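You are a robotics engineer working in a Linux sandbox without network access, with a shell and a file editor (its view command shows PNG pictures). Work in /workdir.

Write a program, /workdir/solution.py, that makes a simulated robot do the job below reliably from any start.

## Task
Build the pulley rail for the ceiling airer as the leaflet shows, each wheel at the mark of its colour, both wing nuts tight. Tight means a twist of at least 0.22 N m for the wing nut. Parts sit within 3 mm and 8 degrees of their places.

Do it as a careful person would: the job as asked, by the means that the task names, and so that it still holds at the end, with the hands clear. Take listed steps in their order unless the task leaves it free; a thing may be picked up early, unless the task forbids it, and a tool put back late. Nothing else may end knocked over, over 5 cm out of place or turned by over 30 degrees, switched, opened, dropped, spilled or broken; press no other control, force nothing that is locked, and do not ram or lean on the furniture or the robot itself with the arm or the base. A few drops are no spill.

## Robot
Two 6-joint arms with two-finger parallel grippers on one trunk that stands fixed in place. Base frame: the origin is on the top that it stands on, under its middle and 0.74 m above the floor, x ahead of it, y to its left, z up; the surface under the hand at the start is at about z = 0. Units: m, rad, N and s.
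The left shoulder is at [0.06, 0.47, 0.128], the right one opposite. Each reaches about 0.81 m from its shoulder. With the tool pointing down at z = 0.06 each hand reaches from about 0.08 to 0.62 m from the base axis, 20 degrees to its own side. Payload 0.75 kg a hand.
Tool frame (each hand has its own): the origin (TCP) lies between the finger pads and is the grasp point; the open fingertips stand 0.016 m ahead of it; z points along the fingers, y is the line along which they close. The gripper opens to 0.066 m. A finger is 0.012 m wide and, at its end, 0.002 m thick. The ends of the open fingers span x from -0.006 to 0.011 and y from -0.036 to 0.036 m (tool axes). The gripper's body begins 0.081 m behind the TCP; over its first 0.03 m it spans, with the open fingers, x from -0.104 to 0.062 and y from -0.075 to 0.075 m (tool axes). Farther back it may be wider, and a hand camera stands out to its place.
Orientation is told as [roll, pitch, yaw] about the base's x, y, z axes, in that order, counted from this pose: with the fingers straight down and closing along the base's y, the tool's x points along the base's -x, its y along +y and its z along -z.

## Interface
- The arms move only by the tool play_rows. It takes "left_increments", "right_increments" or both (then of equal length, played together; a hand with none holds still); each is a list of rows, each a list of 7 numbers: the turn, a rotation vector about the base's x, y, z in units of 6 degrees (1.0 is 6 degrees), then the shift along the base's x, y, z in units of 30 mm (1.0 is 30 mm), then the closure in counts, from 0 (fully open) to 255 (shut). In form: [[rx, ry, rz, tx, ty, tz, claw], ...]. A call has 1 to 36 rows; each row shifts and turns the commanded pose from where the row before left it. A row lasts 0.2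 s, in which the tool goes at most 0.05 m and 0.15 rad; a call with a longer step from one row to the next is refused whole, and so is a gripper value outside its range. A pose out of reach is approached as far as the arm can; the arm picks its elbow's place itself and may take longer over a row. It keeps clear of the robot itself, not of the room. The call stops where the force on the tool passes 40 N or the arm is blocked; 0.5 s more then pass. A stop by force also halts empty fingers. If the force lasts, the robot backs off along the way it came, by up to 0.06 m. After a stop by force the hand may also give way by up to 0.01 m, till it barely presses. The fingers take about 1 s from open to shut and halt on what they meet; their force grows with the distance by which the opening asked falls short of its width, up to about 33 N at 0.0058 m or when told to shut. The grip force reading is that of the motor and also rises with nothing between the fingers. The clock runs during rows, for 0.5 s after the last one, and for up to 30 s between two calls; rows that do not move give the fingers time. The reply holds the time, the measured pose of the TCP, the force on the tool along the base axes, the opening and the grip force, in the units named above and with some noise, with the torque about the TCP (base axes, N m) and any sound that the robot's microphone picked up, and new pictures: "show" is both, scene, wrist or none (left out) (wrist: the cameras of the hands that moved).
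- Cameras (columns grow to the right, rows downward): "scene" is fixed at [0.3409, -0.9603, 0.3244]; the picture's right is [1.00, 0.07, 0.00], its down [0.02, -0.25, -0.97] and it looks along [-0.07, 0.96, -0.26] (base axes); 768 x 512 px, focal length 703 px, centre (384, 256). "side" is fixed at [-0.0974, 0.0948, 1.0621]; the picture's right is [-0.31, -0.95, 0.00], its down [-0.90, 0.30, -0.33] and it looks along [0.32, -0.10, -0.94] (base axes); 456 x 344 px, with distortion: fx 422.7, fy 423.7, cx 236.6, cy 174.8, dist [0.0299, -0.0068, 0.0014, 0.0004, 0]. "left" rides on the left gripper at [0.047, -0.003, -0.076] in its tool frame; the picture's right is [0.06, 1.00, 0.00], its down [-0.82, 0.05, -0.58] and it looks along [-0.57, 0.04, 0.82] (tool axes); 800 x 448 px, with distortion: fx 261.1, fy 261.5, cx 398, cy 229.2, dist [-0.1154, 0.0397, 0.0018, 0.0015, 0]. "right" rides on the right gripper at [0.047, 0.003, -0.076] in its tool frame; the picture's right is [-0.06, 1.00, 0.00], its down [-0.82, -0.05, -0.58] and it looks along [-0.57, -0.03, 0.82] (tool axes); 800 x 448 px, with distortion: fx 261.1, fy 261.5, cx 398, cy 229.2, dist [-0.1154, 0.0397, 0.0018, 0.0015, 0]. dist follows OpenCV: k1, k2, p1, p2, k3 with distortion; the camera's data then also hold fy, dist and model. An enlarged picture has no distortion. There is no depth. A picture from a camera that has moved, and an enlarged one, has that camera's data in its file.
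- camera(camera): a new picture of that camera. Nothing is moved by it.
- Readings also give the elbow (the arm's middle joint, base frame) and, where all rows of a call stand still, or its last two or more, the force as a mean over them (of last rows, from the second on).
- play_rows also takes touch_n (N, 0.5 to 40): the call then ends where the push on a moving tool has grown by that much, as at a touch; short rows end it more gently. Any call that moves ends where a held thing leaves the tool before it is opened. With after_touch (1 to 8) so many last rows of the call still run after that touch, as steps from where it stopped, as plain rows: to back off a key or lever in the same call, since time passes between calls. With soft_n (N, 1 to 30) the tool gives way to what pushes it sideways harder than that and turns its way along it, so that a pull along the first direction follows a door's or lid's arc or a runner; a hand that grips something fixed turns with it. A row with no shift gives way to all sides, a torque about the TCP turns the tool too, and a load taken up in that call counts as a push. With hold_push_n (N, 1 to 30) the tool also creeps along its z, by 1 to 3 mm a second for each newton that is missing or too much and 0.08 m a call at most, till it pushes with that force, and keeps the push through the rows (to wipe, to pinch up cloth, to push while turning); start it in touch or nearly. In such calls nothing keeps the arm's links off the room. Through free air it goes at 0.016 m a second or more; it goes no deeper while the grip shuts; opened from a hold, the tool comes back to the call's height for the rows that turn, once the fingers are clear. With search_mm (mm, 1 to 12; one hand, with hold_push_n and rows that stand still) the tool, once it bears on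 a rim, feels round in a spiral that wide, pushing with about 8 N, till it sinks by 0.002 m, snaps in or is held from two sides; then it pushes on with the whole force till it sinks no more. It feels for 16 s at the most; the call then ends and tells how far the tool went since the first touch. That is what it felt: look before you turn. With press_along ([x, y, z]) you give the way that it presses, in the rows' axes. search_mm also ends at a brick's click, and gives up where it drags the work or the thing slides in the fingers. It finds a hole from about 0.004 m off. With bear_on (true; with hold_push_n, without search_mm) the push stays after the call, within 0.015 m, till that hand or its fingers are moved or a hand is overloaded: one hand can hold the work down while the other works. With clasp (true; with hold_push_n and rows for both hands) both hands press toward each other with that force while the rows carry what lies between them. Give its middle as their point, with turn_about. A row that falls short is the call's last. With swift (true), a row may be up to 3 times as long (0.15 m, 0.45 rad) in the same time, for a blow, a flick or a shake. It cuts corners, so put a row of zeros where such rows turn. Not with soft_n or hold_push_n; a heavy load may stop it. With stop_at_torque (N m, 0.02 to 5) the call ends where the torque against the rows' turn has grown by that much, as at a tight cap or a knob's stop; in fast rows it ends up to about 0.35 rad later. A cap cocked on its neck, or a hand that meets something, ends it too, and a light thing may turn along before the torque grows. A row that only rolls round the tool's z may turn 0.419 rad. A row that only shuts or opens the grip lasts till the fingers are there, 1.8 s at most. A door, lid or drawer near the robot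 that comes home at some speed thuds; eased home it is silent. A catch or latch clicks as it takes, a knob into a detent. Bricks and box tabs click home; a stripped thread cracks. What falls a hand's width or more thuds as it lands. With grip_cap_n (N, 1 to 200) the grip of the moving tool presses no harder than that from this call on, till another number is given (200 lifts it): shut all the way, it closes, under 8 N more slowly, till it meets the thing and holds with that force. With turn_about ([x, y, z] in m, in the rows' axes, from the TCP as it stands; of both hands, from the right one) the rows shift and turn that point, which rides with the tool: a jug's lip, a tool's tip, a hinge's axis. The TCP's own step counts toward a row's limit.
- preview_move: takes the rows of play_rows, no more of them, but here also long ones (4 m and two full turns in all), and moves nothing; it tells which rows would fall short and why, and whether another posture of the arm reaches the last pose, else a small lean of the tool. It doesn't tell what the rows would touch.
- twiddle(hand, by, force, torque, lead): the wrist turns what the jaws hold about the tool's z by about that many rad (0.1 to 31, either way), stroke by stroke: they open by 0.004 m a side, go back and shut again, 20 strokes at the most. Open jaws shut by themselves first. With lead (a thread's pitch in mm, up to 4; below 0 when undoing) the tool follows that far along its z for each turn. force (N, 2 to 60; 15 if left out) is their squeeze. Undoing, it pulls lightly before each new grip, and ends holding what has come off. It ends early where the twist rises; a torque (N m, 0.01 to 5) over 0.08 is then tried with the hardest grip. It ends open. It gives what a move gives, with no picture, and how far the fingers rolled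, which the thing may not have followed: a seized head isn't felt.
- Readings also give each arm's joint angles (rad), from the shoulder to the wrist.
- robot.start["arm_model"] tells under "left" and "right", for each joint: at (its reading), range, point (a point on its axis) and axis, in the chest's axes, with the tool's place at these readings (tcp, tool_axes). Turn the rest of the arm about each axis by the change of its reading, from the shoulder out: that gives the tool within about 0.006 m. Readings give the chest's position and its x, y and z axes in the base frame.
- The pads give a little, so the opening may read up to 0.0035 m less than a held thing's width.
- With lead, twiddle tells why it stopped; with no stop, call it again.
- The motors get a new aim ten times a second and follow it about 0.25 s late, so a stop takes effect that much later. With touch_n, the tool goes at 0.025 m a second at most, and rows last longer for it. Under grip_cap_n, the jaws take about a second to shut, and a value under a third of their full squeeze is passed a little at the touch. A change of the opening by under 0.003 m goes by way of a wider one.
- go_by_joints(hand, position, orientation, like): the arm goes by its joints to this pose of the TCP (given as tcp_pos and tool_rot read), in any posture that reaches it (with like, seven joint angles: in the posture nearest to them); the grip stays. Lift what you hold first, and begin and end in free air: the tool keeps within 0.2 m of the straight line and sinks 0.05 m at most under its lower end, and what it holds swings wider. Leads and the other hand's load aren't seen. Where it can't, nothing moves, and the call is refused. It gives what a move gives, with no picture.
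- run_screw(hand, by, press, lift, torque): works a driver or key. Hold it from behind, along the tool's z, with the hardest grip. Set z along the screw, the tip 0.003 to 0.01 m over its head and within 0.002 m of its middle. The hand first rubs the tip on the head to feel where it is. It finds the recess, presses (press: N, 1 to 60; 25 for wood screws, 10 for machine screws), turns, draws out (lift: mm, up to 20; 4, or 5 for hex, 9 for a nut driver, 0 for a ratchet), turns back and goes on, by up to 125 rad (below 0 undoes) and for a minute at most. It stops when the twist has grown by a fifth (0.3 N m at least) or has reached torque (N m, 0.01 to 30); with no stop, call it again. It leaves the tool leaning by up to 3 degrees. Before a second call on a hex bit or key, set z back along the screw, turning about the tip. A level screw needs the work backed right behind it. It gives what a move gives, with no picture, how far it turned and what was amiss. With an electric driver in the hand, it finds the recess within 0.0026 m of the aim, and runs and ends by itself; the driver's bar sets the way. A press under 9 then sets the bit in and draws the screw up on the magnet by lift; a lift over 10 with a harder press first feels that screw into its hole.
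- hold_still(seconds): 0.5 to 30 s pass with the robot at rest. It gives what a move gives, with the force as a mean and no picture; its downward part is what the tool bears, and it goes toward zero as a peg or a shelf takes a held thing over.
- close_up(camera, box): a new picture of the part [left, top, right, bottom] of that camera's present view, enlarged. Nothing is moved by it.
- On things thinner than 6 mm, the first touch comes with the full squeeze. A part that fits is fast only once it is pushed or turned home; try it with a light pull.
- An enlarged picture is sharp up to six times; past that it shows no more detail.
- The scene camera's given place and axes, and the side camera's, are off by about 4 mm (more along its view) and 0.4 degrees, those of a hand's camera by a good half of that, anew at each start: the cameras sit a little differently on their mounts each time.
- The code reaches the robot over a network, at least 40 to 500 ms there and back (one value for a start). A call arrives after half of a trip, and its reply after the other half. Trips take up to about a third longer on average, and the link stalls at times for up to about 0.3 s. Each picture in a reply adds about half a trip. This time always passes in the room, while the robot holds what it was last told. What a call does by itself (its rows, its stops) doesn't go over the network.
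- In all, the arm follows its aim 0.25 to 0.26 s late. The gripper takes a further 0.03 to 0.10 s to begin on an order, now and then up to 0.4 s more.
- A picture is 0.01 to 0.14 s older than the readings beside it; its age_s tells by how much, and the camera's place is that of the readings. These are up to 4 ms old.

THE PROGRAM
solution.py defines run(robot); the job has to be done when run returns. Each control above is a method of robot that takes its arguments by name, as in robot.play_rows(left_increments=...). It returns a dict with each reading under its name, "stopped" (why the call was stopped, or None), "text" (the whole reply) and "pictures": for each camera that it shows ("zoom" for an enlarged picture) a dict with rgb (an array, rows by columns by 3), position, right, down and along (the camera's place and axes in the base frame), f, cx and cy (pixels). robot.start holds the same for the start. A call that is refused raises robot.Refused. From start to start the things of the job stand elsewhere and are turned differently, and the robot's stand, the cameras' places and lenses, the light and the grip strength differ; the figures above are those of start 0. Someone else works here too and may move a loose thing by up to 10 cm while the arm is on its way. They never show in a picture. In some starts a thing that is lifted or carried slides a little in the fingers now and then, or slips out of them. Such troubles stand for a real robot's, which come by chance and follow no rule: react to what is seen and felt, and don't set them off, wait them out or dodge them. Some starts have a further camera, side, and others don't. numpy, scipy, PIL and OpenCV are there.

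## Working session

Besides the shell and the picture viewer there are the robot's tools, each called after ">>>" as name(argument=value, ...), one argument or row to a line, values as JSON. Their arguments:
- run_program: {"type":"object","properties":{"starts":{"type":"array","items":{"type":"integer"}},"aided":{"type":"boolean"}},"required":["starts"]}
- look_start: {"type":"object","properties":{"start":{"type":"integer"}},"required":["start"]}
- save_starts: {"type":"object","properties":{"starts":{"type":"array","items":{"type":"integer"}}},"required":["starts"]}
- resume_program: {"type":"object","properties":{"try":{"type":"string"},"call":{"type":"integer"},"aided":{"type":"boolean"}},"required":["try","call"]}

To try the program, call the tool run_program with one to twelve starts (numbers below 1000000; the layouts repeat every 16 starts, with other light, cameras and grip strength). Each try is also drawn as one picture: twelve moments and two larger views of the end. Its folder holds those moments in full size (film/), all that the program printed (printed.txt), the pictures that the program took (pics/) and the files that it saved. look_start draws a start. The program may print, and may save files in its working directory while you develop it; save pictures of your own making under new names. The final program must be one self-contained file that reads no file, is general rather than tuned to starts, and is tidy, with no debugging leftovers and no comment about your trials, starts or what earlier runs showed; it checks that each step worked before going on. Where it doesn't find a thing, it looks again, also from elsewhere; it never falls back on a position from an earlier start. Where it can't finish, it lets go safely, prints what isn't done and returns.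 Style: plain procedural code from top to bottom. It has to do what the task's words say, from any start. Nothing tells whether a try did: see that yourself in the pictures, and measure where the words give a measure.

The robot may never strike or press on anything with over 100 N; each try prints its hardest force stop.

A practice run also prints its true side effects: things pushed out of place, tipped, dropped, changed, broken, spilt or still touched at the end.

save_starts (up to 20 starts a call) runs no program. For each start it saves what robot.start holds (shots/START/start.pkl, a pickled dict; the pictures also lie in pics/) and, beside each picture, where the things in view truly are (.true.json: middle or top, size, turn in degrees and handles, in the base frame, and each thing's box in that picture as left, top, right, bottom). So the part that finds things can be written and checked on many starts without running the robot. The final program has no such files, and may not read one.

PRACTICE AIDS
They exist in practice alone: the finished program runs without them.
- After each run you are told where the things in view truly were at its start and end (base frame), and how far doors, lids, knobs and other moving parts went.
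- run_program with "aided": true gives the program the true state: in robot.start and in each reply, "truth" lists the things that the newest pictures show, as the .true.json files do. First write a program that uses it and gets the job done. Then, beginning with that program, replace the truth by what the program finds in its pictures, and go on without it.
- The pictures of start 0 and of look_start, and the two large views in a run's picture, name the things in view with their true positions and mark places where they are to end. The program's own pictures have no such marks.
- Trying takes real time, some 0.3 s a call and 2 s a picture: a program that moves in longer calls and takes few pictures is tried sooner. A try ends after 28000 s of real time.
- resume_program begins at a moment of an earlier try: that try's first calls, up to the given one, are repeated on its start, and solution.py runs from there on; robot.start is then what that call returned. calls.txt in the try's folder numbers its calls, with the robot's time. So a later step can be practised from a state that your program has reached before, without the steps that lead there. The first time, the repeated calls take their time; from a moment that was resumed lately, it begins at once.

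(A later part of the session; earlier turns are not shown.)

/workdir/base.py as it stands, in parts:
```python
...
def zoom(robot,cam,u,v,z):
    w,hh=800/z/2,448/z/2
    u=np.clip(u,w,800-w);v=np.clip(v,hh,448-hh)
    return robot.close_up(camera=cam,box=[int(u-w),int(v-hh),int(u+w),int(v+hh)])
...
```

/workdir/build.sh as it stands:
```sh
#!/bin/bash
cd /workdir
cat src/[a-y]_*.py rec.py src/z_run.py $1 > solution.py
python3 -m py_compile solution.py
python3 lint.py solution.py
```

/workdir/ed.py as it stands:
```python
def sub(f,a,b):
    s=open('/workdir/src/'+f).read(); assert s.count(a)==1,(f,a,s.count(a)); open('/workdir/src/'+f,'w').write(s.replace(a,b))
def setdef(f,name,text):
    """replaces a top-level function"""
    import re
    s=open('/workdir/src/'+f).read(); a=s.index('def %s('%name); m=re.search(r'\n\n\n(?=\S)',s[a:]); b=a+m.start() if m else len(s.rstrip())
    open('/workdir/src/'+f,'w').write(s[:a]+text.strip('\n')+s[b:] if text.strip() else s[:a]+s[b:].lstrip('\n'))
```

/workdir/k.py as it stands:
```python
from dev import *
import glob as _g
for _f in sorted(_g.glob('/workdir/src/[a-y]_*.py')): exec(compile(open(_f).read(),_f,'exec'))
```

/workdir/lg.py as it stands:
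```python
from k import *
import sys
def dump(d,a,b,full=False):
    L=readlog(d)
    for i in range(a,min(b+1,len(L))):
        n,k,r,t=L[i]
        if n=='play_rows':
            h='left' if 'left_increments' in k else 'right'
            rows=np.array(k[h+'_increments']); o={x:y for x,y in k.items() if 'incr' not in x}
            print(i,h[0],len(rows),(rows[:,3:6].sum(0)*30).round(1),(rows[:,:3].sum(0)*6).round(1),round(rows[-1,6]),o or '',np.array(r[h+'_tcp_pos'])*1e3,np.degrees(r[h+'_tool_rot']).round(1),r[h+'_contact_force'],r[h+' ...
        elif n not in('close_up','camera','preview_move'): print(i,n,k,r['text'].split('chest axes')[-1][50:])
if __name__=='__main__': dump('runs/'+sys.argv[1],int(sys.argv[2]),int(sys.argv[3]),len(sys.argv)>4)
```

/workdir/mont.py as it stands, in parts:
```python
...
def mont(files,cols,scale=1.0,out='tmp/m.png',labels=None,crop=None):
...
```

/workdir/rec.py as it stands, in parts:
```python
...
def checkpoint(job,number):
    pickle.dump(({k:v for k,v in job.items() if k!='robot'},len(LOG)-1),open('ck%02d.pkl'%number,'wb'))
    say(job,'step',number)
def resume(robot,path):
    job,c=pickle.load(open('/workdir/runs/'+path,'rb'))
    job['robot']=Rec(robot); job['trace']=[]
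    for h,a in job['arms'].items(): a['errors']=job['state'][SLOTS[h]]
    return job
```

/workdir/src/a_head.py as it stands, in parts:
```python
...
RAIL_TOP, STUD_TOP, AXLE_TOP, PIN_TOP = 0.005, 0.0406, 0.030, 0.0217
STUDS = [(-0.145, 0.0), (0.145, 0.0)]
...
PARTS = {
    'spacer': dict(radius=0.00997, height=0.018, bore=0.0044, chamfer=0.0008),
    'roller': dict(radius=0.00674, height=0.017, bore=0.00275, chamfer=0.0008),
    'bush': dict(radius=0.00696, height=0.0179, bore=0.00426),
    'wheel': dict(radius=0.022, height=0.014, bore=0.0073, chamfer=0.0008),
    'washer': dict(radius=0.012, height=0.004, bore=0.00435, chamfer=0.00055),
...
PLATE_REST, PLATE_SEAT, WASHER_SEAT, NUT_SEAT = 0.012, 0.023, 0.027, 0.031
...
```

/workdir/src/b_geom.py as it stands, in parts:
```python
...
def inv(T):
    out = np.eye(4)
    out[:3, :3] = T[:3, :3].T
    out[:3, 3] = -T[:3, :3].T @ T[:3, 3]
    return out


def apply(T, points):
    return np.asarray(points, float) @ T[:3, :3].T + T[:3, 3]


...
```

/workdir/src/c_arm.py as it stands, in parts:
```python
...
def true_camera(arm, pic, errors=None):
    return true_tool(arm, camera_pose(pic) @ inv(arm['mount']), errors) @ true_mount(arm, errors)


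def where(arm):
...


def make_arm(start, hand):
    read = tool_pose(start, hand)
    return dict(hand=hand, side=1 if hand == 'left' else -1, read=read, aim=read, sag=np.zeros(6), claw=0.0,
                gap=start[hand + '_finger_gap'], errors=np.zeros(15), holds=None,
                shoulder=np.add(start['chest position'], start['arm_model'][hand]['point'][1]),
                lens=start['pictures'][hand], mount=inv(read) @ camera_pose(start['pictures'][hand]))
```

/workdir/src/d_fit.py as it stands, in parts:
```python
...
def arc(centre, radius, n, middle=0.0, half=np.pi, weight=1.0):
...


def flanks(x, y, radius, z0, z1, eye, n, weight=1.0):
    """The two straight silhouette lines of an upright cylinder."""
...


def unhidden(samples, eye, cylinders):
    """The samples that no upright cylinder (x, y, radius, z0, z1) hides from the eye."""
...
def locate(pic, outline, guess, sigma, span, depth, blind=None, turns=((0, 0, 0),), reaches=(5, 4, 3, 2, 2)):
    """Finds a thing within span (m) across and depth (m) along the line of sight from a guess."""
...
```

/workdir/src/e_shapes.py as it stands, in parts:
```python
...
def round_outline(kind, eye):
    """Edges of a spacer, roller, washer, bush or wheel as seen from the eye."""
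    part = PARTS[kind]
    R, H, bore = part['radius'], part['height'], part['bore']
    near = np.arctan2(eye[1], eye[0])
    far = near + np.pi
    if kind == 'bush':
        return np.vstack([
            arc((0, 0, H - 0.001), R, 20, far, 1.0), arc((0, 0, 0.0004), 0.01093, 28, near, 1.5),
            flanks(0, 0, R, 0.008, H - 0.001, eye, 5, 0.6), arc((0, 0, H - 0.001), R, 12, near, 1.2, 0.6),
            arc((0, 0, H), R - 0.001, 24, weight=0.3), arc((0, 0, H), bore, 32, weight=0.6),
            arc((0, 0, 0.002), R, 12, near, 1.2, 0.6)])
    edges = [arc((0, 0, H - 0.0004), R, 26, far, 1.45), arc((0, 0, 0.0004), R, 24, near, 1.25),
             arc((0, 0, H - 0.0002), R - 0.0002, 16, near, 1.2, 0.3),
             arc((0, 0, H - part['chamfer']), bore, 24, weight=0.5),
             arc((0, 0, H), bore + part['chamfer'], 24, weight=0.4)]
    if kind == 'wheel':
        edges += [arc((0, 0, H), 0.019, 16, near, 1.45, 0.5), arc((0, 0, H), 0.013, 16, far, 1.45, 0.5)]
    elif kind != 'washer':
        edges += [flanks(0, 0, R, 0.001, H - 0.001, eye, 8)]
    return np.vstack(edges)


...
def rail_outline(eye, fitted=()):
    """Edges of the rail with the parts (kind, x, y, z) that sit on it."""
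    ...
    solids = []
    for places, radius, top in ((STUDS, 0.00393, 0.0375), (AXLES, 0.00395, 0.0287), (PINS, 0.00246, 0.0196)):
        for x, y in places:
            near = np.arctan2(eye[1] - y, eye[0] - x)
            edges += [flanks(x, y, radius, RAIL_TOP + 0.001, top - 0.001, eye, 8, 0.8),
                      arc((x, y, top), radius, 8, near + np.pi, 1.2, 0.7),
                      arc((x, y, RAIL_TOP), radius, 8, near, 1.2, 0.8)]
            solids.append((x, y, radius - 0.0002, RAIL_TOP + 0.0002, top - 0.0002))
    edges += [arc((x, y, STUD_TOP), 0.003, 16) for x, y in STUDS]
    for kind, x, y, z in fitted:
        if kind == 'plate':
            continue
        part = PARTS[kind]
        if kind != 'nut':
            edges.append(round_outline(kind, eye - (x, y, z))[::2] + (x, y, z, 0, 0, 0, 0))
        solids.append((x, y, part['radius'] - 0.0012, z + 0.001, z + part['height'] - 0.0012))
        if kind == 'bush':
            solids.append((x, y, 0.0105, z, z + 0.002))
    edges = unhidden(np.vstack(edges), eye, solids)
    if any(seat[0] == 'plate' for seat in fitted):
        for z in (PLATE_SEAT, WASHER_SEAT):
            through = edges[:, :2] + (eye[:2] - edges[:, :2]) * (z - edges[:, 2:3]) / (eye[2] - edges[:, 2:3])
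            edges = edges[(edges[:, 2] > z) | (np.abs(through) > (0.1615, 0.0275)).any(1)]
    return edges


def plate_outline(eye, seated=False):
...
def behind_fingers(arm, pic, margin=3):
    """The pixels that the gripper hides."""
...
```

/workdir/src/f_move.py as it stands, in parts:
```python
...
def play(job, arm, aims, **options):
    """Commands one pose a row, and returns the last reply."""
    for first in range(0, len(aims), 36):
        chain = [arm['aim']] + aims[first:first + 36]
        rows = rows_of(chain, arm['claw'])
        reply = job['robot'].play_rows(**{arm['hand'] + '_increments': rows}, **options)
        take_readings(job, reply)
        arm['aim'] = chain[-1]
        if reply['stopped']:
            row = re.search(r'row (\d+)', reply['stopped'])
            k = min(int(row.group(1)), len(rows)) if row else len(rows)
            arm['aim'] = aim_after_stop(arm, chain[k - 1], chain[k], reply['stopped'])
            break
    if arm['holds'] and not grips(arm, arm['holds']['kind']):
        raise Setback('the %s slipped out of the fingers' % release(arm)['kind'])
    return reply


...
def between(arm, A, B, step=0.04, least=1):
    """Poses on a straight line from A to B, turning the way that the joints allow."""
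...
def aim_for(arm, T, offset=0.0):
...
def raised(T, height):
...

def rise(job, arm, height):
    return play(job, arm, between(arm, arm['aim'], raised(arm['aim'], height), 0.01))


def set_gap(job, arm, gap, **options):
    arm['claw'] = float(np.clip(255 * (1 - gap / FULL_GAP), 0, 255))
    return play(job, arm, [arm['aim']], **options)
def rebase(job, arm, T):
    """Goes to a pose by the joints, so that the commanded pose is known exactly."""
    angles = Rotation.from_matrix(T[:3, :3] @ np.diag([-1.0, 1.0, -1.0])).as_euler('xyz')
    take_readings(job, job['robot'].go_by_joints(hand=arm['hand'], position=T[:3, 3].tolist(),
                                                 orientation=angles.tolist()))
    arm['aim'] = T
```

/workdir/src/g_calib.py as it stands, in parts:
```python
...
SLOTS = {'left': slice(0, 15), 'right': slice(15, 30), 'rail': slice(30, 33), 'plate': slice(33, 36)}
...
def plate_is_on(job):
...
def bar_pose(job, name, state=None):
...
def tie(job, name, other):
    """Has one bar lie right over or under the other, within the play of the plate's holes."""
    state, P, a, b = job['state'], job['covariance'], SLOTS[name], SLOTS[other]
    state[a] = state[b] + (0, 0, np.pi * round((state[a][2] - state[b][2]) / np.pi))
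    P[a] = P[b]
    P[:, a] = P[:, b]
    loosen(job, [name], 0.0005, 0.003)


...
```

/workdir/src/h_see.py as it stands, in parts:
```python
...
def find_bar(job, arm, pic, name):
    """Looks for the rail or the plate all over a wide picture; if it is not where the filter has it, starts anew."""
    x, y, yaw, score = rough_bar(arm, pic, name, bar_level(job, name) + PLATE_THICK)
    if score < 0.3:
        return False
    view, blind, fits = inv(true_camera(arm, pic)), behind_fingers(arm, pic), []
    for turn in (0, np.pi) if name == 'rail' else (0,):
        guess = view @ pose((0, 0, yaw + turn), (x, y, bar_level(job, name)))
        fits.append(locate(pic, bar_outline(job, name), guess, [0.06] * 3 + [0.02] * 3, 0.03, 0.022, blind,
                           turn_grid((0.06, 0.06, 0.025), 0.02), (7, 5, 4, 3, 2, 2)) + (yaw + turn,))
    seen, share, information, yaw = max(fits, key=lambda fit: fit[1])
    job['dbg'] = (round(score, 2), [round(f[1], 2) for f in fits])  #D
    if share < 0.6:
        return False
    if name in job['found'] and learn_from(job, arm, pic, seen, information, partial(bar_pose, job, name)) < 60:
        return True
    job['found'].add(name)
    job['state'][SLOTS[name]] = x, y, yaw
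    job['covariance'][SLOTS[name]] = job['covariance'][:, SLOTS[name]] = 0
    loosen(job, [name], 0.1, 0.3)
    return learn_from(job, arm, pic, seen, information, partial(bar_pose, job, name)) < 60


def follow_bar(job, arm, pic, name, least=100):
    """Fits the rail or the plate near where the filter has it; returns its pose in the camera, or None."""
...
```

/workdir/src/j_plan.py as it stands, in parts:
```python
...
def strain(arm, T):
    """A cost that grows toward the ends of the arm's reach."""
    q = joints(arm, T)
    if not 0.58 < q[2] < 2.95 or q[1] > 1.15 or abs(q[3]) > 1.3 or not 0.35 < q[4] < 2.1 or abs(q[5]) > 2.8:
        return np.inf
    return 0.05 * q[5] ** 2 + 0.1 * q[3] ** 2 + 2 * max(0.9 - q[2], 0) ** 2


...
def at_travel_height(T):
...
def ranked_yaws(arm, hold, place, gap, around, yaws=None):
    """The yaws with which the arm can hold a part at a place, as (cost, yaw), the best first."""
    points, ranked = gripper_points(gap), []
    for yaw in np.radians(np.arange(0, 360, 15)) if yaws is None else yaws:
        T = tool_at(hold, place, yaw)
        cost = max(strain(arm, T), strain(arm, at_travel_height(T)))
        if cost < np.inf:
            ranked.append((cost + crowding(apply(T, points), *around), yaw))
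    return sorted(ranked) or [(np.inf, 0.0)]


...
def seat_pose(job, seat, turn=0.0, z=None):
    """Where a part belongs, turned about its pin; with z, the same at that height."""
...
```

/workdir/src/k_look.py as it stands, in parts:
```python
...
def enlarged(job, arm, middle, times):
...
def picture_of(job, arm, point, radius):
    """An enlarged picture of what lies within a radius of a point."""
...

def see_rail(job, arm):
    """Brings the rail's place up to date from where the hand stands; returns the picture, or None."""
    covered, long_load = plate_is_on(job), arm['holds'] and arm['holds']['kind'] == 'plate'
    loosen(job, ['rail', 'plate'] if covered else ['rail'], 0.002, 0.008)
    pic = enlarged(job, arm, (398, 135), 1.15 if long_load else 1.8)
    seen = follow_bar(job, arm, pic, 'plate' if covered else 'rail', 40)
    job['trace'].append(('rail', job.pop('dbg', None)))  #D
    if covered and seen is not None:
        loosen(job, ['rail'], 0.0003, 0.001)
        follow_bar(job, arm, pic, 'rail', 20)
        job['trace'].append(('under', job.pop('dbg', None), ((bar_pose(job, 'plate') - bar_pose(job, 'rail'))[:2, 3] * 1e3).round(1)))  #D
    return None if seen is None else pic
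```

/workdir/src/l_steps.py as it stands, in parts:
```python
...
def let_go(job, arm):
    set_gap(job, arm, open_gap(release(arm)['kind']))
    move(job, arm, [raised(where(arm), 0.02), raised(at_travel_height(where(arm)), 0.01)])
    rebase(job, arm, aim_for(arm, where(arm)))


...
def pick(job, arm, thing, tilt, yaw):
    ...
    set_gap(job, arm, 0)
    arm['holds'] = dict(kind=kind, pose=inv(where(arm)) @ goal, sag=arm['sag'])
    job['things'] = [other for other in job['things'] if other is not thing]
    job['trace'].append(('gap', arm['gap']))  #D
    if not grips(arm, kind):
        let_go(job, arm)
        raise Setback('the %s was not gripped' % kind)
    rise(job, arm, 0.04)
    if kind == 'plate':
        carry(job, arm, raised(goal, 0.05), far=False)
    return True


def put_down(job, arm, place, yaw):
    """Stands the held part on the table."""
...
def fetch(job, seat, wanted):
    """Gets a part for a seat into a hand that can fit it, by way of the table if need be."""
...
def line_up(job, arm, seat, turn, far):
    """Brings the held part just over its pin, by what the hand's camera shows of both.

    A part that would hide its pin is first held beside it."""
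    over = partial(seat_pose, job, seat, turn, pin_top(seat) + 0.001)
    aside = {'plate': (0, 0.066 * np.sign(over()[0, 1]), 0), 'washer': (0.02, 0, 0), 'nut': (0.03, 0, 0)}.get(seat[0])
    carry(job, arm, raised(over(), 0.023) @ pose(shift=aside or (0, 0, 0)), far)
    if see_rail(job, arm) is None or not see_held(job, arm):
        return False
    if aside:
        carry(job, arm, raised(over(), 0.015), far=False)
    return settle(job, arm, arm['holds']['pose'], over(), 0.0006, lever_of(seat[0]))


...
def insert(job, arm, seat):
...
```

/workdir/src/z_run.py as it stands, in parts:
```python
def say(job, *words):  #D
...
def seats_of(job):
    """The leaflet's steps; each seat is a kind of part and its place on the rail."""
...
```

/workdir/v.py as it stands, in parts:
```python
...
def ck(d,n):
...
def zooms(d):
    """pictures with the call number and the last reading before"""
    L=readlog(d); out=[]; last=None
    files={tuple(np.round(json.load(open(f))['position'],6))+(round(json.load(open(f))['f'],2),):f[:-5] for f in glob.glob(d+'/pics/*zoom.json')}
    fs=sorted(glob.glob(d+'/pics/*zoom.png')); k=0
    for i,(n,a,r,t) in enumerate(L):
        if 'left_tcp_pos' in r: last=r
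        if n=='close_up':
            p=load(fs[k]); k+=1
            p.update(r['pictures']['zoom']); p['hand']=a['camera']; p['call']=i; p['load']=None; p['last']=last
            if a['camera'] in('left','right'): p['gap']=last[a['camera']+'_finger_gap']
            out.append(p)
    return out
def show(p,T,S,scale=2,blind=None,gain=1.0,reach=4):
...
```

View /workdir/tmp/m.png

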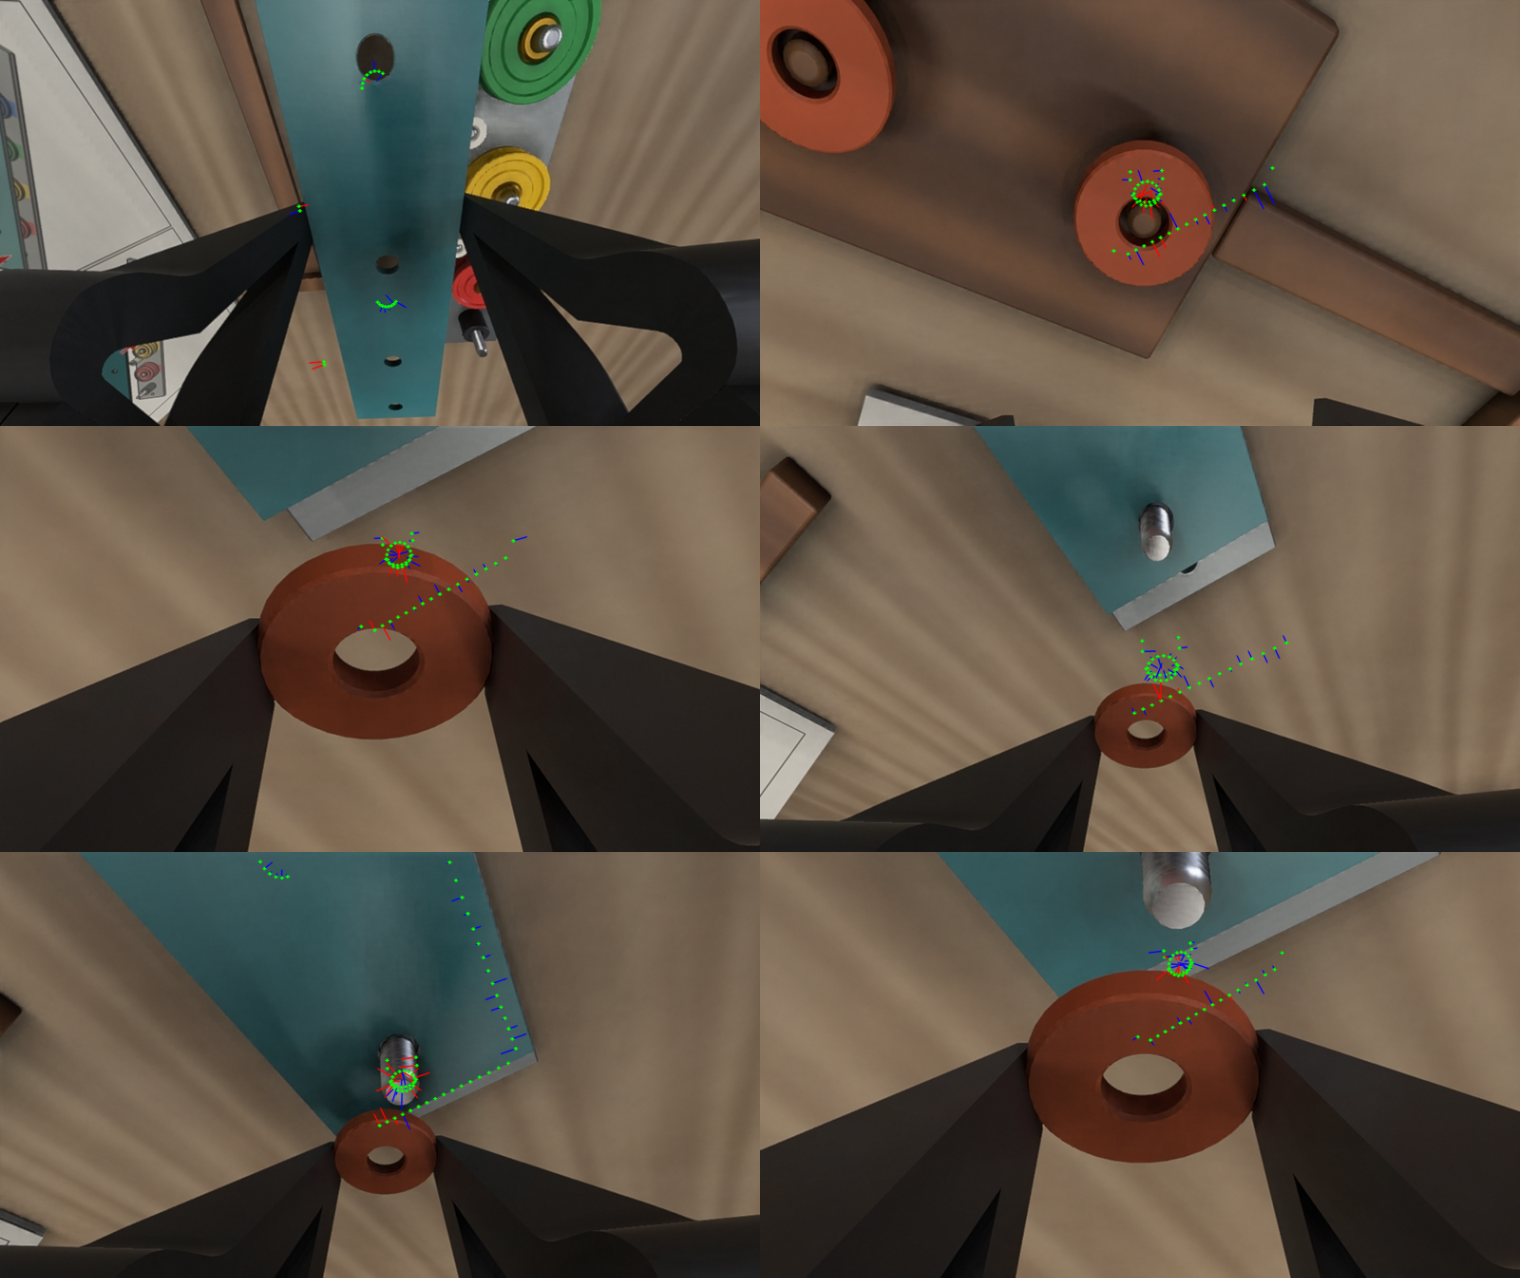

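```bash
cd /workdir && python3 - <<'E'
s=open('v.py').read()
s=s.replace("fs=sorted(glob.glob(d+'/pics/*zoom.png')); k=0","fs=sorted(glob.glob(d+'/pics/*zoom.png'),key=lambda f:int(os.path.basename(f).split('_')[0])); k=max(len(fs)-sum(l[0]=='close_up' for l in L),0)")
open('v.py','w').write(s)
E
cat > t27.py <<'E'
from v import *
d='runs/020_start4'; job=ck(d,14); Z=zooms(d); arm=job['arms']['right']; ims=[]
for p in [p for p in Z if p['call'] in(28,38,64)]:
    cam=true_camera(arm,p); T=inv(cam)@bar_pose(job,'rail'); P=inv(cam)@bar_pose(job,'plate')
    S=np.vstack([rail_outline(inv(T)[:3,3],job['fitted'])])
    ims.append(show(p,T,S,2,behind_fingers(arm,p))[:600,400:1200])
    ims.append(show(p,P,plate_outline(inv(P)[:3,3],True),2,behind_fingers(arm,p))[:600,400:1200])
mont(ims,2,0.85)
E
python3 t27.py; python3 lg.py 020_start4 36 62
```

```text
36 r 5 [ 0.  0. 40.] [ 0. -0.  0.] 255  [ 425.4 -271.4   58.6] [  0.8 -17.   26.5] [0.9, 0.5, -3.3] -0.02 22.8 
37 r 21 [-110.8  400.4   13.2] [ 0.7 -0.7 29.7] 255  [322.2 127.7  74.7] [  0.4 -18.5  56. ] [-2.0, -2.4, 1.0] 0.06 22.8 
40 r 9 [ -5.4 -12.5  -7.6] [-0.6  0.4  0.5] 255  [316.7 116.1  71.5] [  0.2 -18.4  57. ] [2.3, 1.7, 1.0] 0.07 22.8 
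41 r 4 [-3.7  0.1 -7.8] [-0.2  0.6 -1.2] 255 {'touch_n': 8} [313.5 117.4  64.7] [  0.5 -18.1  55.5] [1.0, 1.2, 1.6] 0.06 22.8 
42 r 4 [-0.5 -1.2 -4.5] [-0.4  0.2 -0.1] 255 {'touch_n': 8} [312.4 115.6  57.6] [  0.5 -17.5  55.5] [0.7, 2.9, 1.4] 0.05 22.8 
43 r 4 [0.5 0.5 0.2] [ 0.2 -0.2 -0. ] 255 {'touch_n': 8} [312.2 115.3  56.8] [  0.4 -17.4  55.5] [-0.8, -2.2, 1.4] 0.03 22.8 
44 r 4 [0.7 0.8 0.4] [ 0.3 -0.2 -0.2] 255 {'touch_n': 8} [312.4 116.3  55.6] [  0.7 -17.7  55.1] [0.9, 3.5, 2.0] 0.04 22.8 
45 r 10 [ 2.7 -1.9 10.9] [ 0.4 -0.3  1. ] 255  [316.1 114.9  70.5] [  0.8 -18.6  55.9] [1.0, 0.7, 2.1] 0.03 22.8 
46 r 4 [-3.2  1.1 -6.8] [-0.1  0.   0.1] 255 {'touch_n': 8} [313.2 115.   61.4] [  0.7 -18.4  55.9] [-1.2, -3.4, 0.9] 0.0 22.8 
47 r 4 [-0.4  0.8 -1.2] [ 0.2 -0.  -0. ] 255 {'touch_n': 8} [313.  114.2  59.1] [  0.6 -18.   55.9] [-4.7, -11.1, -0.6] -0.06 22.8 
48 r 4 [-0.2  1.6 -0.3] [ 0.4 -0.1  0. ] 255 {'touch_n': 8} [312.7 117.   56.9] [  0.7 -18.6  56.1] [2.5, 6.2, 1.1] -0.01 22.8 
49 r 4 [ 0.1 -1.  -1.6] [-0.2  0.1 -0.4] 255 {'touch_n': 8} [311.6 115.2  56.9] [  0.7 -18.   56.1] [-1.0, -1.0, -0.4] -0.01 22.8 in row 4 (
50 r 3 [ 0.  0. 20.] [ 0. -0. -0.] 255  [311.5 115.2  75.7] [  0.7 -17.9  55.9] [-3.6, -8.7, -1.7] -0.06 22.8 
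51 r 9 [ 4.  -3.1 -9.9] [-0.4 -0.1  0.7] 255  [318.2 110.5  71.6] [  0.2 -18.1  56.8] [-3.9, -10.9, -1.5] 0.05 22.8 
52 r 4 [-5.4  5.4 -7.8] [ 0.7  0.3 -0.7] 255 {'touch_n': 8} [313.  117.1  67. ] [  1.  -19.1  55.9] [1.8, 2.4, 1.3] 0.05 22.8 
53 r 4 [-0.2 -1.2 -6.8] [-0.6  0.2 -0.1] 255 {'touch_n': 8} [312.8 116.   60. ] [  0.8 -18.6  56. ] [0.5, 1.3, 1.7] 0.01 22.8 
54 r 8 [ -0.   -0.2 -10.3] [-0.1  0.  -0. ] 255 {'touch_n': 5} [313.6 118.2  54.9] [  0.9 -19.2  55.9] [0.5, 0.7, 0.2] -0.04 22.8 in row 8 (
55 r 5 [-0.9 -2.5 -5.2] [-0.7  0.2 -0. ] 255 {'touch_n': 9} [312.9 117.2  55.1] [  1.  -18.9  55.9] [-3.3, -8.8, -1.6] 0.01 22.8 in row 3 (
56 r 3 [ 0.   0.  25.6] [ 0. -0. -0.] 255  [313.5 117.2  84.5] [  0.8 -18.8  55.7] [-4.5, -11.3, -1.1] -0.06 22.8 
57 r 9 [12.1 12.9 12. ] [ 1.8 -0.8  0.3] 255  [327.5 128.9  95.6] [  1.2 -20.7  56.1] [-0.8, -2.8, 0.9] 0.06 22.8 
59 r 3 [ 0.  0. 25.] [ 0. -0. -0.] 255  [327.5 129.   95.6] [  1.2 -20.7  56.1] [0.1, -1.1, 1.8] 0.08 22.8 
60 r 9 [ -3.1  -2.6 -42.4] [-2.1  0.7 -0.1] 255  [324.8 126.6  54.9] [  0.7 -19.   56.3] [2.3, 2.7, 1.6] 0.04 22.8 
62 r 3 [ 0.   0.  25.8] [ 0. -0. -0.] 255  [324.8 126.4  79.8] [  0.7 -18.8  55.9] [-2.3, -5.2, 0.4] -0.07 22.8 
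```

View /workdir/tmp/m.png

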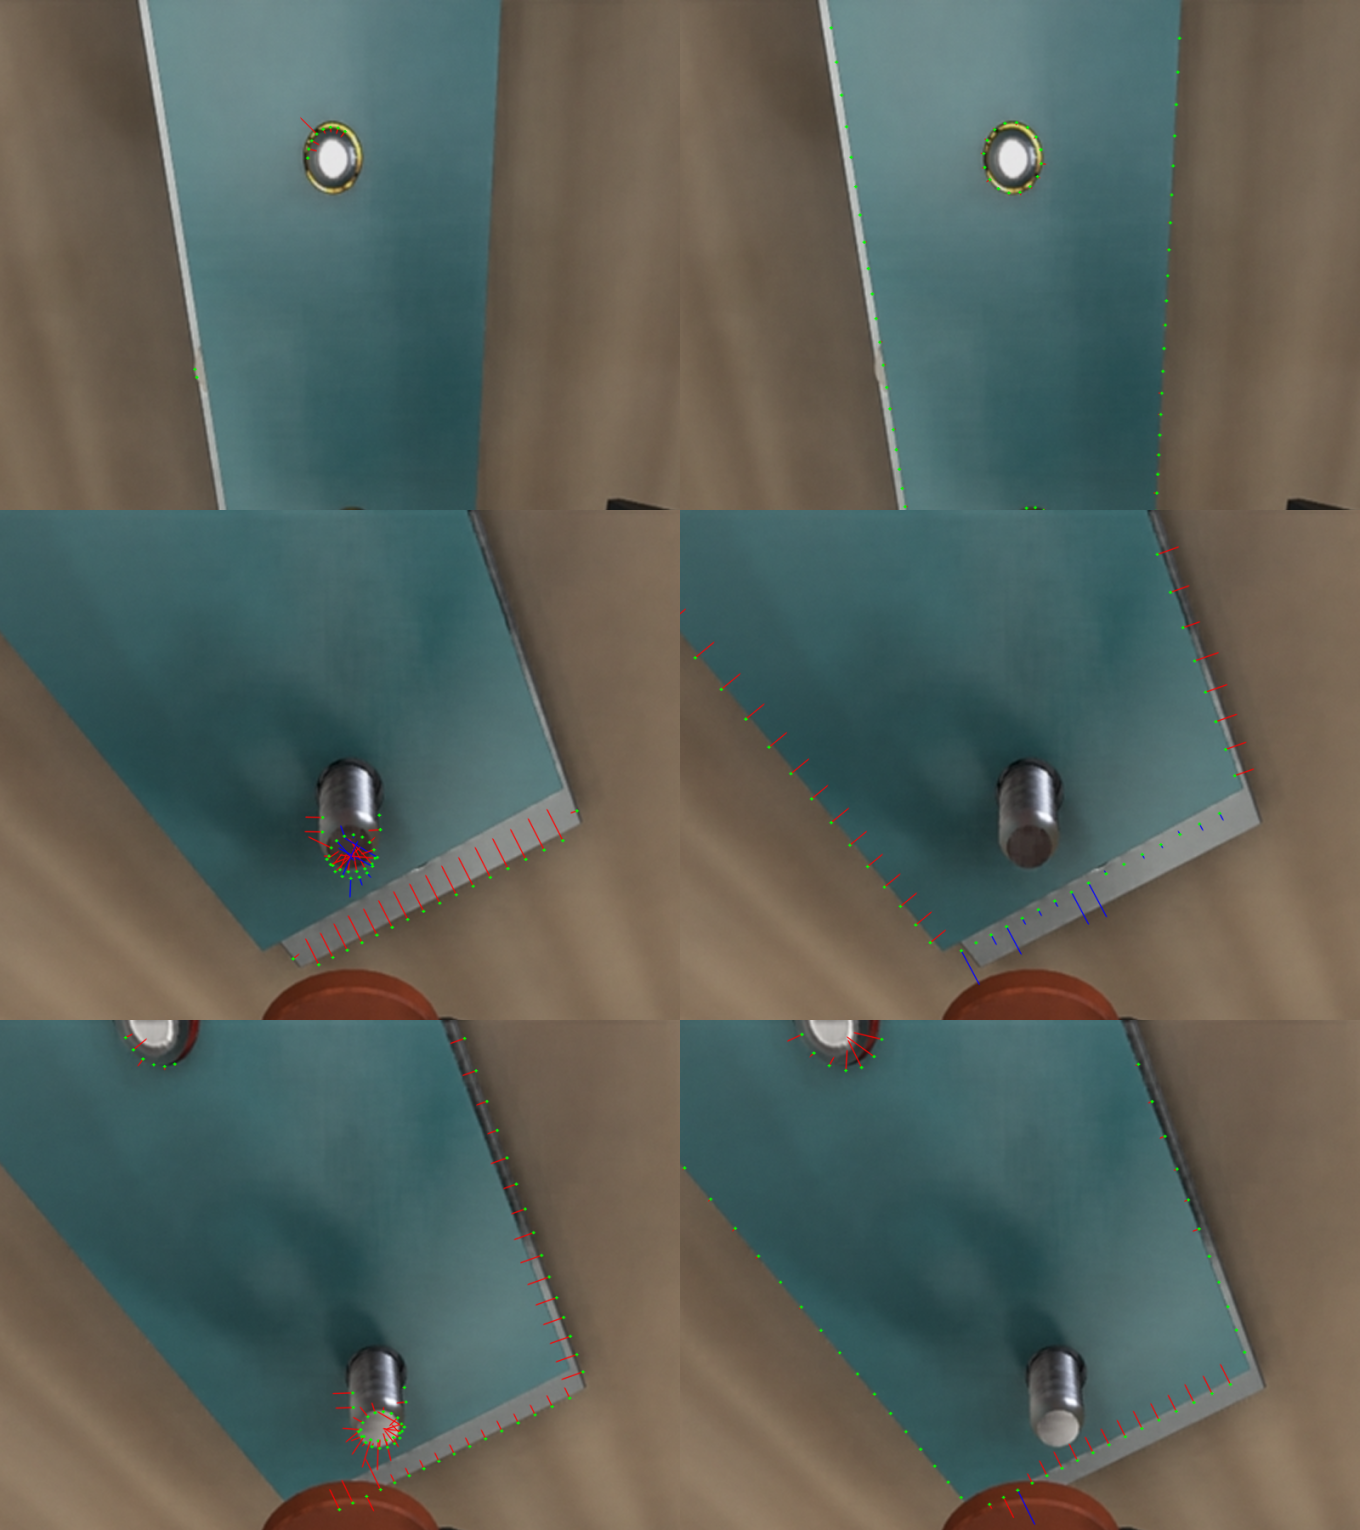

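```bash
cd /workdir && python3 - <<'E'
from ed import *
sub('j_plan.py',"+ 2 * max(0.9 - q[2], 0) ** 2","+ 8 * max(1.1 - q[2], 0) ** 2")
sub('j_plan.py',"""        cost = max(strain(arm, T), strain(arm, at_travel_height(T)))
        if cost < np.inf:
""","""        cost = strain(arm, raised(T, 0.02))
        if cost + strain(arm, at_travel_height(T)) < np.inf:
""")
sub('e_shapes.py',"""    edges = unhidden(np.vstack(edges), eye, solids)
    if any(seat[0] == 'plate' for seat in fitted):
        for z in (PLATE_SEAT, WASHER_SEAT):
            through = edges[:, :2] + (eye[:2] - edges[:, :2]) * (z - edges[:, 2:3]) / (eye[2] - edges[:, 2:3])
            edges = edges[(edges[:, 2] > z) | (np.abs(through) > (0.1615, 0.0275)).any(1)]
    return edges
""",'''    return unhidden(np.vstack(edges), eye, solids)


def stud_outline(eye):
    """The end of a stud that stands out over a washer; origin on the table under it."""
    return np.vstack([arc((0, 0, STUD_TOP), 0.00305, 32), flanks(0, 0, 0.00393, NUT_SEAT + 0.0005, 0.0375, eye, 10)])
''')
sub('e_shapes.py',"    edges += [arc((x, y, STUD_TOP), 0.003, 16) for x, y in STUDS]\n","")
sub('e_shapes.py',"""        if kind == 'plate':
            continue
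        part = PARTS[kind]
        if kind != 'nut':
            edges.append(round_outline(kind, eye - (x, y, z))[::2] + (x, y, z, 0, 0, 0, 0))
""","""        part = PARTS[kind]
        edges.append(round_outline(kind, eye - (x, y, z))[::2] + (x, y, z, 0, 0, 0, 0))
""")
setdef('k_look.py','see_rail','''
def see_rail(job, arm):
    """Brings the rail's place up to date from where the hand stands; returns the picture, or None."""
    name = 'plate' if plate_is_on(job) else 'rail'
    loosen(job, [name], 0.002, 0.008)
    wide = name == 'plate' or (arm['holds'] and arm['holds']['kind'] == 'plate')
    pic = enlarged(job, arm, (398, 135), 1.15 if wide else 1.8)
    seen = follow_bar(job, arm, pic, name, 40)
    job['trace'].append(('rail', job.pop('dbg', None)))  #D
    if name == 'plate':
        tie(job, 'rail', 'plate')
    return None if seen is None else pic


def see_stud(job, arm, seat):
    """Corrects the rail's place by where a stud stands in the plate's hole."""
    T = seat_pose(job, seat, z=0.0)
    pic = picture_of(job, arm, apply(T, (0, 0, 0.036)), 0.014)
    camera = true_camera(arm, pic)
    seen, share, _ = locate(pic, stud_outline, inv(camera) @ T, [1e-4] * 3 + [0.002, 0.002, 1e-4], 0.002, 0,
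                            behind_fingers(arm, pic))
    shift = (camera @ seen - T)[:2, 3]
    job['trace'].append(('stud', round(share, 2), (shift * 1e3).round(1)))  #D
    if share > 0.5 and np.linalg.norm(shift) < 0.002:
        job['state'][SLOTS['rail']][:2] += shift
''')
setdef('g_calib.py','loosen','''
def loosen(job, name, shift, turn):
    """Allows for a bar having been pushed."""
    job['covariance'][SLOTS[name], SLOTS[name]] += np.diag(np.square([shift, shift, turn]))
''')
sub('g_calib.py',"loosen(job, [name], 0.0005","loosen(job, name, 0.0005")
sub('h_see.py',"loosen(job, [name], 0.1, 0.3)","loosen(job, name, 0.1, 0.3)")
sub('k_look.py',"loosen(job, [name], 0.002","loosen(job, name, 0.002")
sub('l_steps.py',"""    if aside:
        carry""","""    if seat[0] in ('washer', 'nut'):
        see_stud(job, arm, seat)
    if aside:
        carry""")
sub('f_move.py',"""reply['stopped'])
            break
    if arm['holds']""","""reply['stopped'])
            arm['unsure'] = True
            break
    if arm['holds']""")
setdef('f_move.py','rise','''
def rise(job, arm, height):
    play(job, arm, between(arm, arm['aim'], raised(arm['aim'], height), 0.01))
    if arm['unsure']:
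        rebase(job, arm, arm['aim'])
''')
sub('f_move.py',"    arm['aim'] = T\n","    arm['aim'], arm['unsure'] = T, False\n")
sub('c_arm.py',"holds=None,","holds=None, unsure=False,")
sub('l_steps.py',"    rebase(job, arm, aim_for(arm, where(arm)))\n","    if arm['unsure']:\n        rebase(job, arm, aim_for(arm, where(arm)))\n")
s=open('rec.py').read().replace("a['errors']=job['state'][SLOTS[h]]","a['errors']=job['state'][SLOTS[h]]; a.setdefault('unsure',False)"); open('rec.py','w').write(s)
E
cat > x4.py <<'E'
def run(robot):
    job=resume(robot,'020_start4/ck14.pkl')
    seats=seats_of(job)
    try:
        for number,seat in list(enumerate(seats))[14:]:
            checkpoint(job,number)
            arm=fetch(job,seat,sum(o[0]==seat[0] for o in seats[number:]))
            if seat[0]=='nut':
                checkpoint(job,20); break
            insert(job,arm,seat)
    except Setback as e: say(job,'Not done',e)
E
./build.sh x4.py
```

```text
(no output)
```

>>> resume_program(
  try="020_start4",
  call=404,
)

```text
start 4: the program ran to its end; ended at 903 s after 97 calls; force stops 0; side effects: airer washer0 is still touched; picture: runs/021_start4/film.png
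truly, at the start (base frame, m): steel pulley rail middle [0.309, -0.031, 0.02], turned -93.0 degrees; white guide roller middle [0.157, -0.335, 0.009], turned 56.0 degrees; white guide roller middle [0.061, -0.274, 0.009], turned 166.0 degrees; white guide roller middle [0.219, -0.249, 0.009], turned -132.0 degrees; brass bush middle [0.202, -0.093, 0.009], turned -98.0 degrees; red pulley wheel middle [0.223, 0.189, 0.007], turned -71.0 degrees; brass bush middle [0.206, 0.014, 0.009], turned -152.0 degrees; yellow pulley wheel middle [0.205, 0.076, 0.007], turned 169.0 degrees; brass bush middle [0.415, 0.16, 0.009], turned -143.0 degrees; green pulley wheel middle [0.316, 0.241, 0.007], turned -81.0 degrees; brass bush middle [0.196, 0.269, 0.009], turned 178.0 degrees; blue pulley wheel middle [0.098, 0.13, 0.007], turned 71.0 degrees; teal cover plate middle [0.43, -0.05, 0.014], turned -90.0 degrees; black spacer middle [0.146, -0.056, 0.009], turned 167.0 degrees; orange fibre washer middle [0.43, -0.268, 0.016], turned -90.0 degrees; black spacer middle [0.357, -0.44, 0.009], turned -56.0 degrees
truly, at the end (base frame, m): steel pulley rail middle [0.308, -0.029, 0.02], turned -93.0 degrees; white guide roller middle [0.325, -0.094, 0.014], turned 56.0 degrees; white guide roller middle [0.328, -0.03, 0.014], turned 151.0 degrees; white guide roller middle [0.331, 0.034, 0.014], turned -134.0 degrees; brass bush middle [0.302, -0.124, 0.014], turned -111.0 degrees; red pulley wheel middle [0.311, 0.068, 0.014], turned -71.0 degrees; brass bush middle [0.305, -0.061, 0.014], turned -151.0 degrees; yellow pulley wheel middle [0.307, 0.003, 0.014], turned 169.0 degrees; brass bush middle [0.308, 0.003, 0.014], turned -173.0 degrees; green pulley wheel middle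 [0.305, -0.061, 0.014], turned -111.0 degrees; brass bush middle [0.311, 0.067, 0.014], turned 177.0 degrees; blue pulley wheel middle [0.302, -0.124, 0.014], turned 42.0 degrees; teal cover plate middle [0.305, -0.03, 0.034], turned -92.0 degrees; black spacer middle [0.313, 0.116, 0.014], turned -161.0 degrees; orange fibre washer middle [0.307, 0.116, 0.058], turned -43.0 degrees; black spacer middle [0.3, -0.174, 0.014], turned -12.0 degrees
    
[0] step 14
    
[1] washer [ 0.433 -0.265] right 0 45 1.0 over
    (see,(0.87),([-1.6,-0.7, 0.6]),([-0.3,-0. ])) 0.7/6/0.3 0.4/3/0.1 (at,([ 0.2,-0.8, 1.1])) (at,([ 0.4,-0.5,-0.5])) (gap,0.0224) (held,(0.83),([ 0.2,-0.2, 0. ,-0.4, 0.3, 0.6])) 1.3/8/0.5 0.5/3/0.4 (down,(0.4)) 
[19] washer [ 0.189 -0.007] left 0 285 0.0 
    (see,(0.88),([-0.6,-0. , 0.2]),([-0.1, 0. ])) 1.1/8/0.2 0.9/3/0.2 (at,([ 0.6,-0.2, 1.6])) (at,([1. ,0.2,0.4])) (gap,0.0223) (turn,32) (rail,((0.72),3)) (held,(0.88),([-0.3,-0.1,-0. , 0.8, 5.4, 0.4])) (stud,(0.29),([ 2.9,-0.5])) 0.8/5/0.7 1.6/4/0.1 1.6/3/0.3 1.3/3/0.5 | 0.4/8/0.3 1.3/4/0.2 1.3/3/0.4 1.4/3/0.8 | 0.8/8/0.2 0.4/3/0.3 (Z,([ 0.7,-0.5,17.8]),([-0.1,-0.5, 0.1])) (Z,([ 2. ,-2.3,17.8]),([-0.6,-0.9,-0. ])) (rail,((0.71),0)) (held,(0.87),([-0. ,-0.1, 0. , 0. ,-0. ,-0. ])) (stud,(0.42),([ 3.1,-0.4])) 1.0/9/0.1 0.2/3/0.1 (Z,([-1.8, 2. ,18.3]),([0.8,0.5,0.4])) (Z,([ 0.9,-1.9,18.2]),([-0.3,-0.3, 0.5])) (rail,((0.71),0)) (held,(0.87),([ 0., 0.,-0.,-0.,-0., 0.])) (stud,(0.5),([ 3.5,-0.6])) 0.5/7/0.2 1.5/3/0.2 1.5/3/0.4 1.5/3/0.7 | 0.1/7/0.3 0.4/4/0.3 (Z,([ 0.4,-0.9,17.9]),([-0.4,-0.3, 0.3])) (Z,([ 1.5,-2.9,17.8]),([-0.9,-0.6, 0.3])) (rail,((0.7),0)) (held,(0.87),([-0.1,-0. ,-0. ,-0. ,-0. ,-0. ])) (stud,(0.31),([ 3.3,-0.4])) 1.6/7/0.4 0.5/4/0.2 (Z,([ 0.4,-1.6,17.9]),([-0.2,-0.2, 0.3])) (Z,([ 0.7,-2. ,18.1]),([-0.5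,-0.5, 0.3])) (rail,((0.69),0)) (held,(0.87),([ 0.,-0., 0., 0., 0.,-0.])) (stud,(0.43),([ 1.6,-1.3])) 0.9/9/0.1 0.4/3/0.1 (Z,([ 0.7,-1.6,17.7]),([-0.2,-0.6, 0.3])) (Z,([ 1.8,-2.8,17.7]),([-0.5,-1. , 0.3]))
[97] Not done the washer does not go on its pin
```

```bash
cd /workdir && cat > t27.py <<'E'
from v import *
d='runs/021_start4'; Z=zooms(d); print([(p['call'],round(p['f'])) for p in Z])
mont([p['rgb'][:,:,::-1] for p in Z[2:7]]+[cv2.resize(cv2.imread(sorted(glob.glob(d+'/film/*'))[-1]),(672,448))],2,0.9)
E
python3 t27.py; python3 lg.py 021_start4 19 34
```

```text
[(3, 836), (11, 984), (21, 839), (29, 280), (30, 977), (31, 1299), (50, 280), (51, 983), (52, 1304), (61, 280), (62, 983), (63, 1321), (77, 280), (78, 983), (79, 1299), (88, 280), (89, 983), (90, 1326)]
20 l 22 [ -30.7 -432.9 -135.3] [  2.   -0.8 -75.2] 100  [184.1 -11.3  69.1] [ -0.3  -0.8 -73.1] [-1.6, 0.4, 1.7] -0.07 40.5 
22 l 11 [  4.6   0.5 -39.4] [0.5 0.3 1.3] 108 {'touch_n': 8} [188.9 -11.2  30.6] [ -0.5  -0.4 -71.7] [-0.1, -0.6, 2.2] 0.0 37.8 
23 l 4 [-0.4  0.9 -4.2] [0.2 0.1 0. ] 108 {'touch_n': 8} [189.3  -9.7  25.7] [ -0.6  -0.3 -71.5] [-0.1, 1.3, 1.8] 0.04 37.8 
24 l 4 [-0.6 -0.6 -8.3] [0.  0.2 0.1] 108 {'touch_n': 7} [189.2 -10.4  19. ] [ -0.7  -0.3 -71.4] [0.3, -1.6, 2.0] -0.09 37.8 
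25 l 4 [-0.5  0.2 -1.6] [0.  0.1 0.1] 108 {'touch_n': 7} [189.6 -10.   17.8] [ -0.7  -0.2 -71.4] [-0.8, -1.0, 8.0] -0.05 37.8 
26 l 1 [0. 0. 0.] [0. 0. 0.] 255  [193.4  -9.   17.9] [ -0.6  -0.3 -71. ] [1.3, -0.5, 6.4] -0.08 22.3 
27 l 4 [ 0.  0. 40.] [-0. -0. -0.] 255  [190.9  -4.4  39.6] [ -0.7   2.  -70.9] [0.2, 0.6, -2.4] -0.06 22.3 
28 l 16 [138.1 108.1  26.7] [-0.4 -0.4 15.4] 255  [325.5  96.   84. ] [ -0.7  -0.5 -55.7] [0.5, -1.8, 1.0] 0.05 22.3 
32 l 9 [-18.7  16.2 -10.3] [ 0.6 -0.5 -0.2] 255  [310.8 115.9  74.8] [ -0.2  -0.6 -55.8] [1.1, -0.2, 2.1] 0.0 22.3 
33 l 4 [-2.7 -2.4 -9. ] [0.3 0.2 0.4] 255 {'touch_n': 8} [307.6 114.   63.8] [ -0.2   0.4 -55.7] [-1.0, 2.6, 2.2] -0.04 22.3 
34 l 4 [ 0.5 -0.6 -1.7] [-0.3 -0.3  0.3] 255 {'touch_n': 8} [308.6 112.   62.4] [ -0.2  -0.3 -55. ] [0.6, -0.7, 1.7] -0.02 22.3 
```

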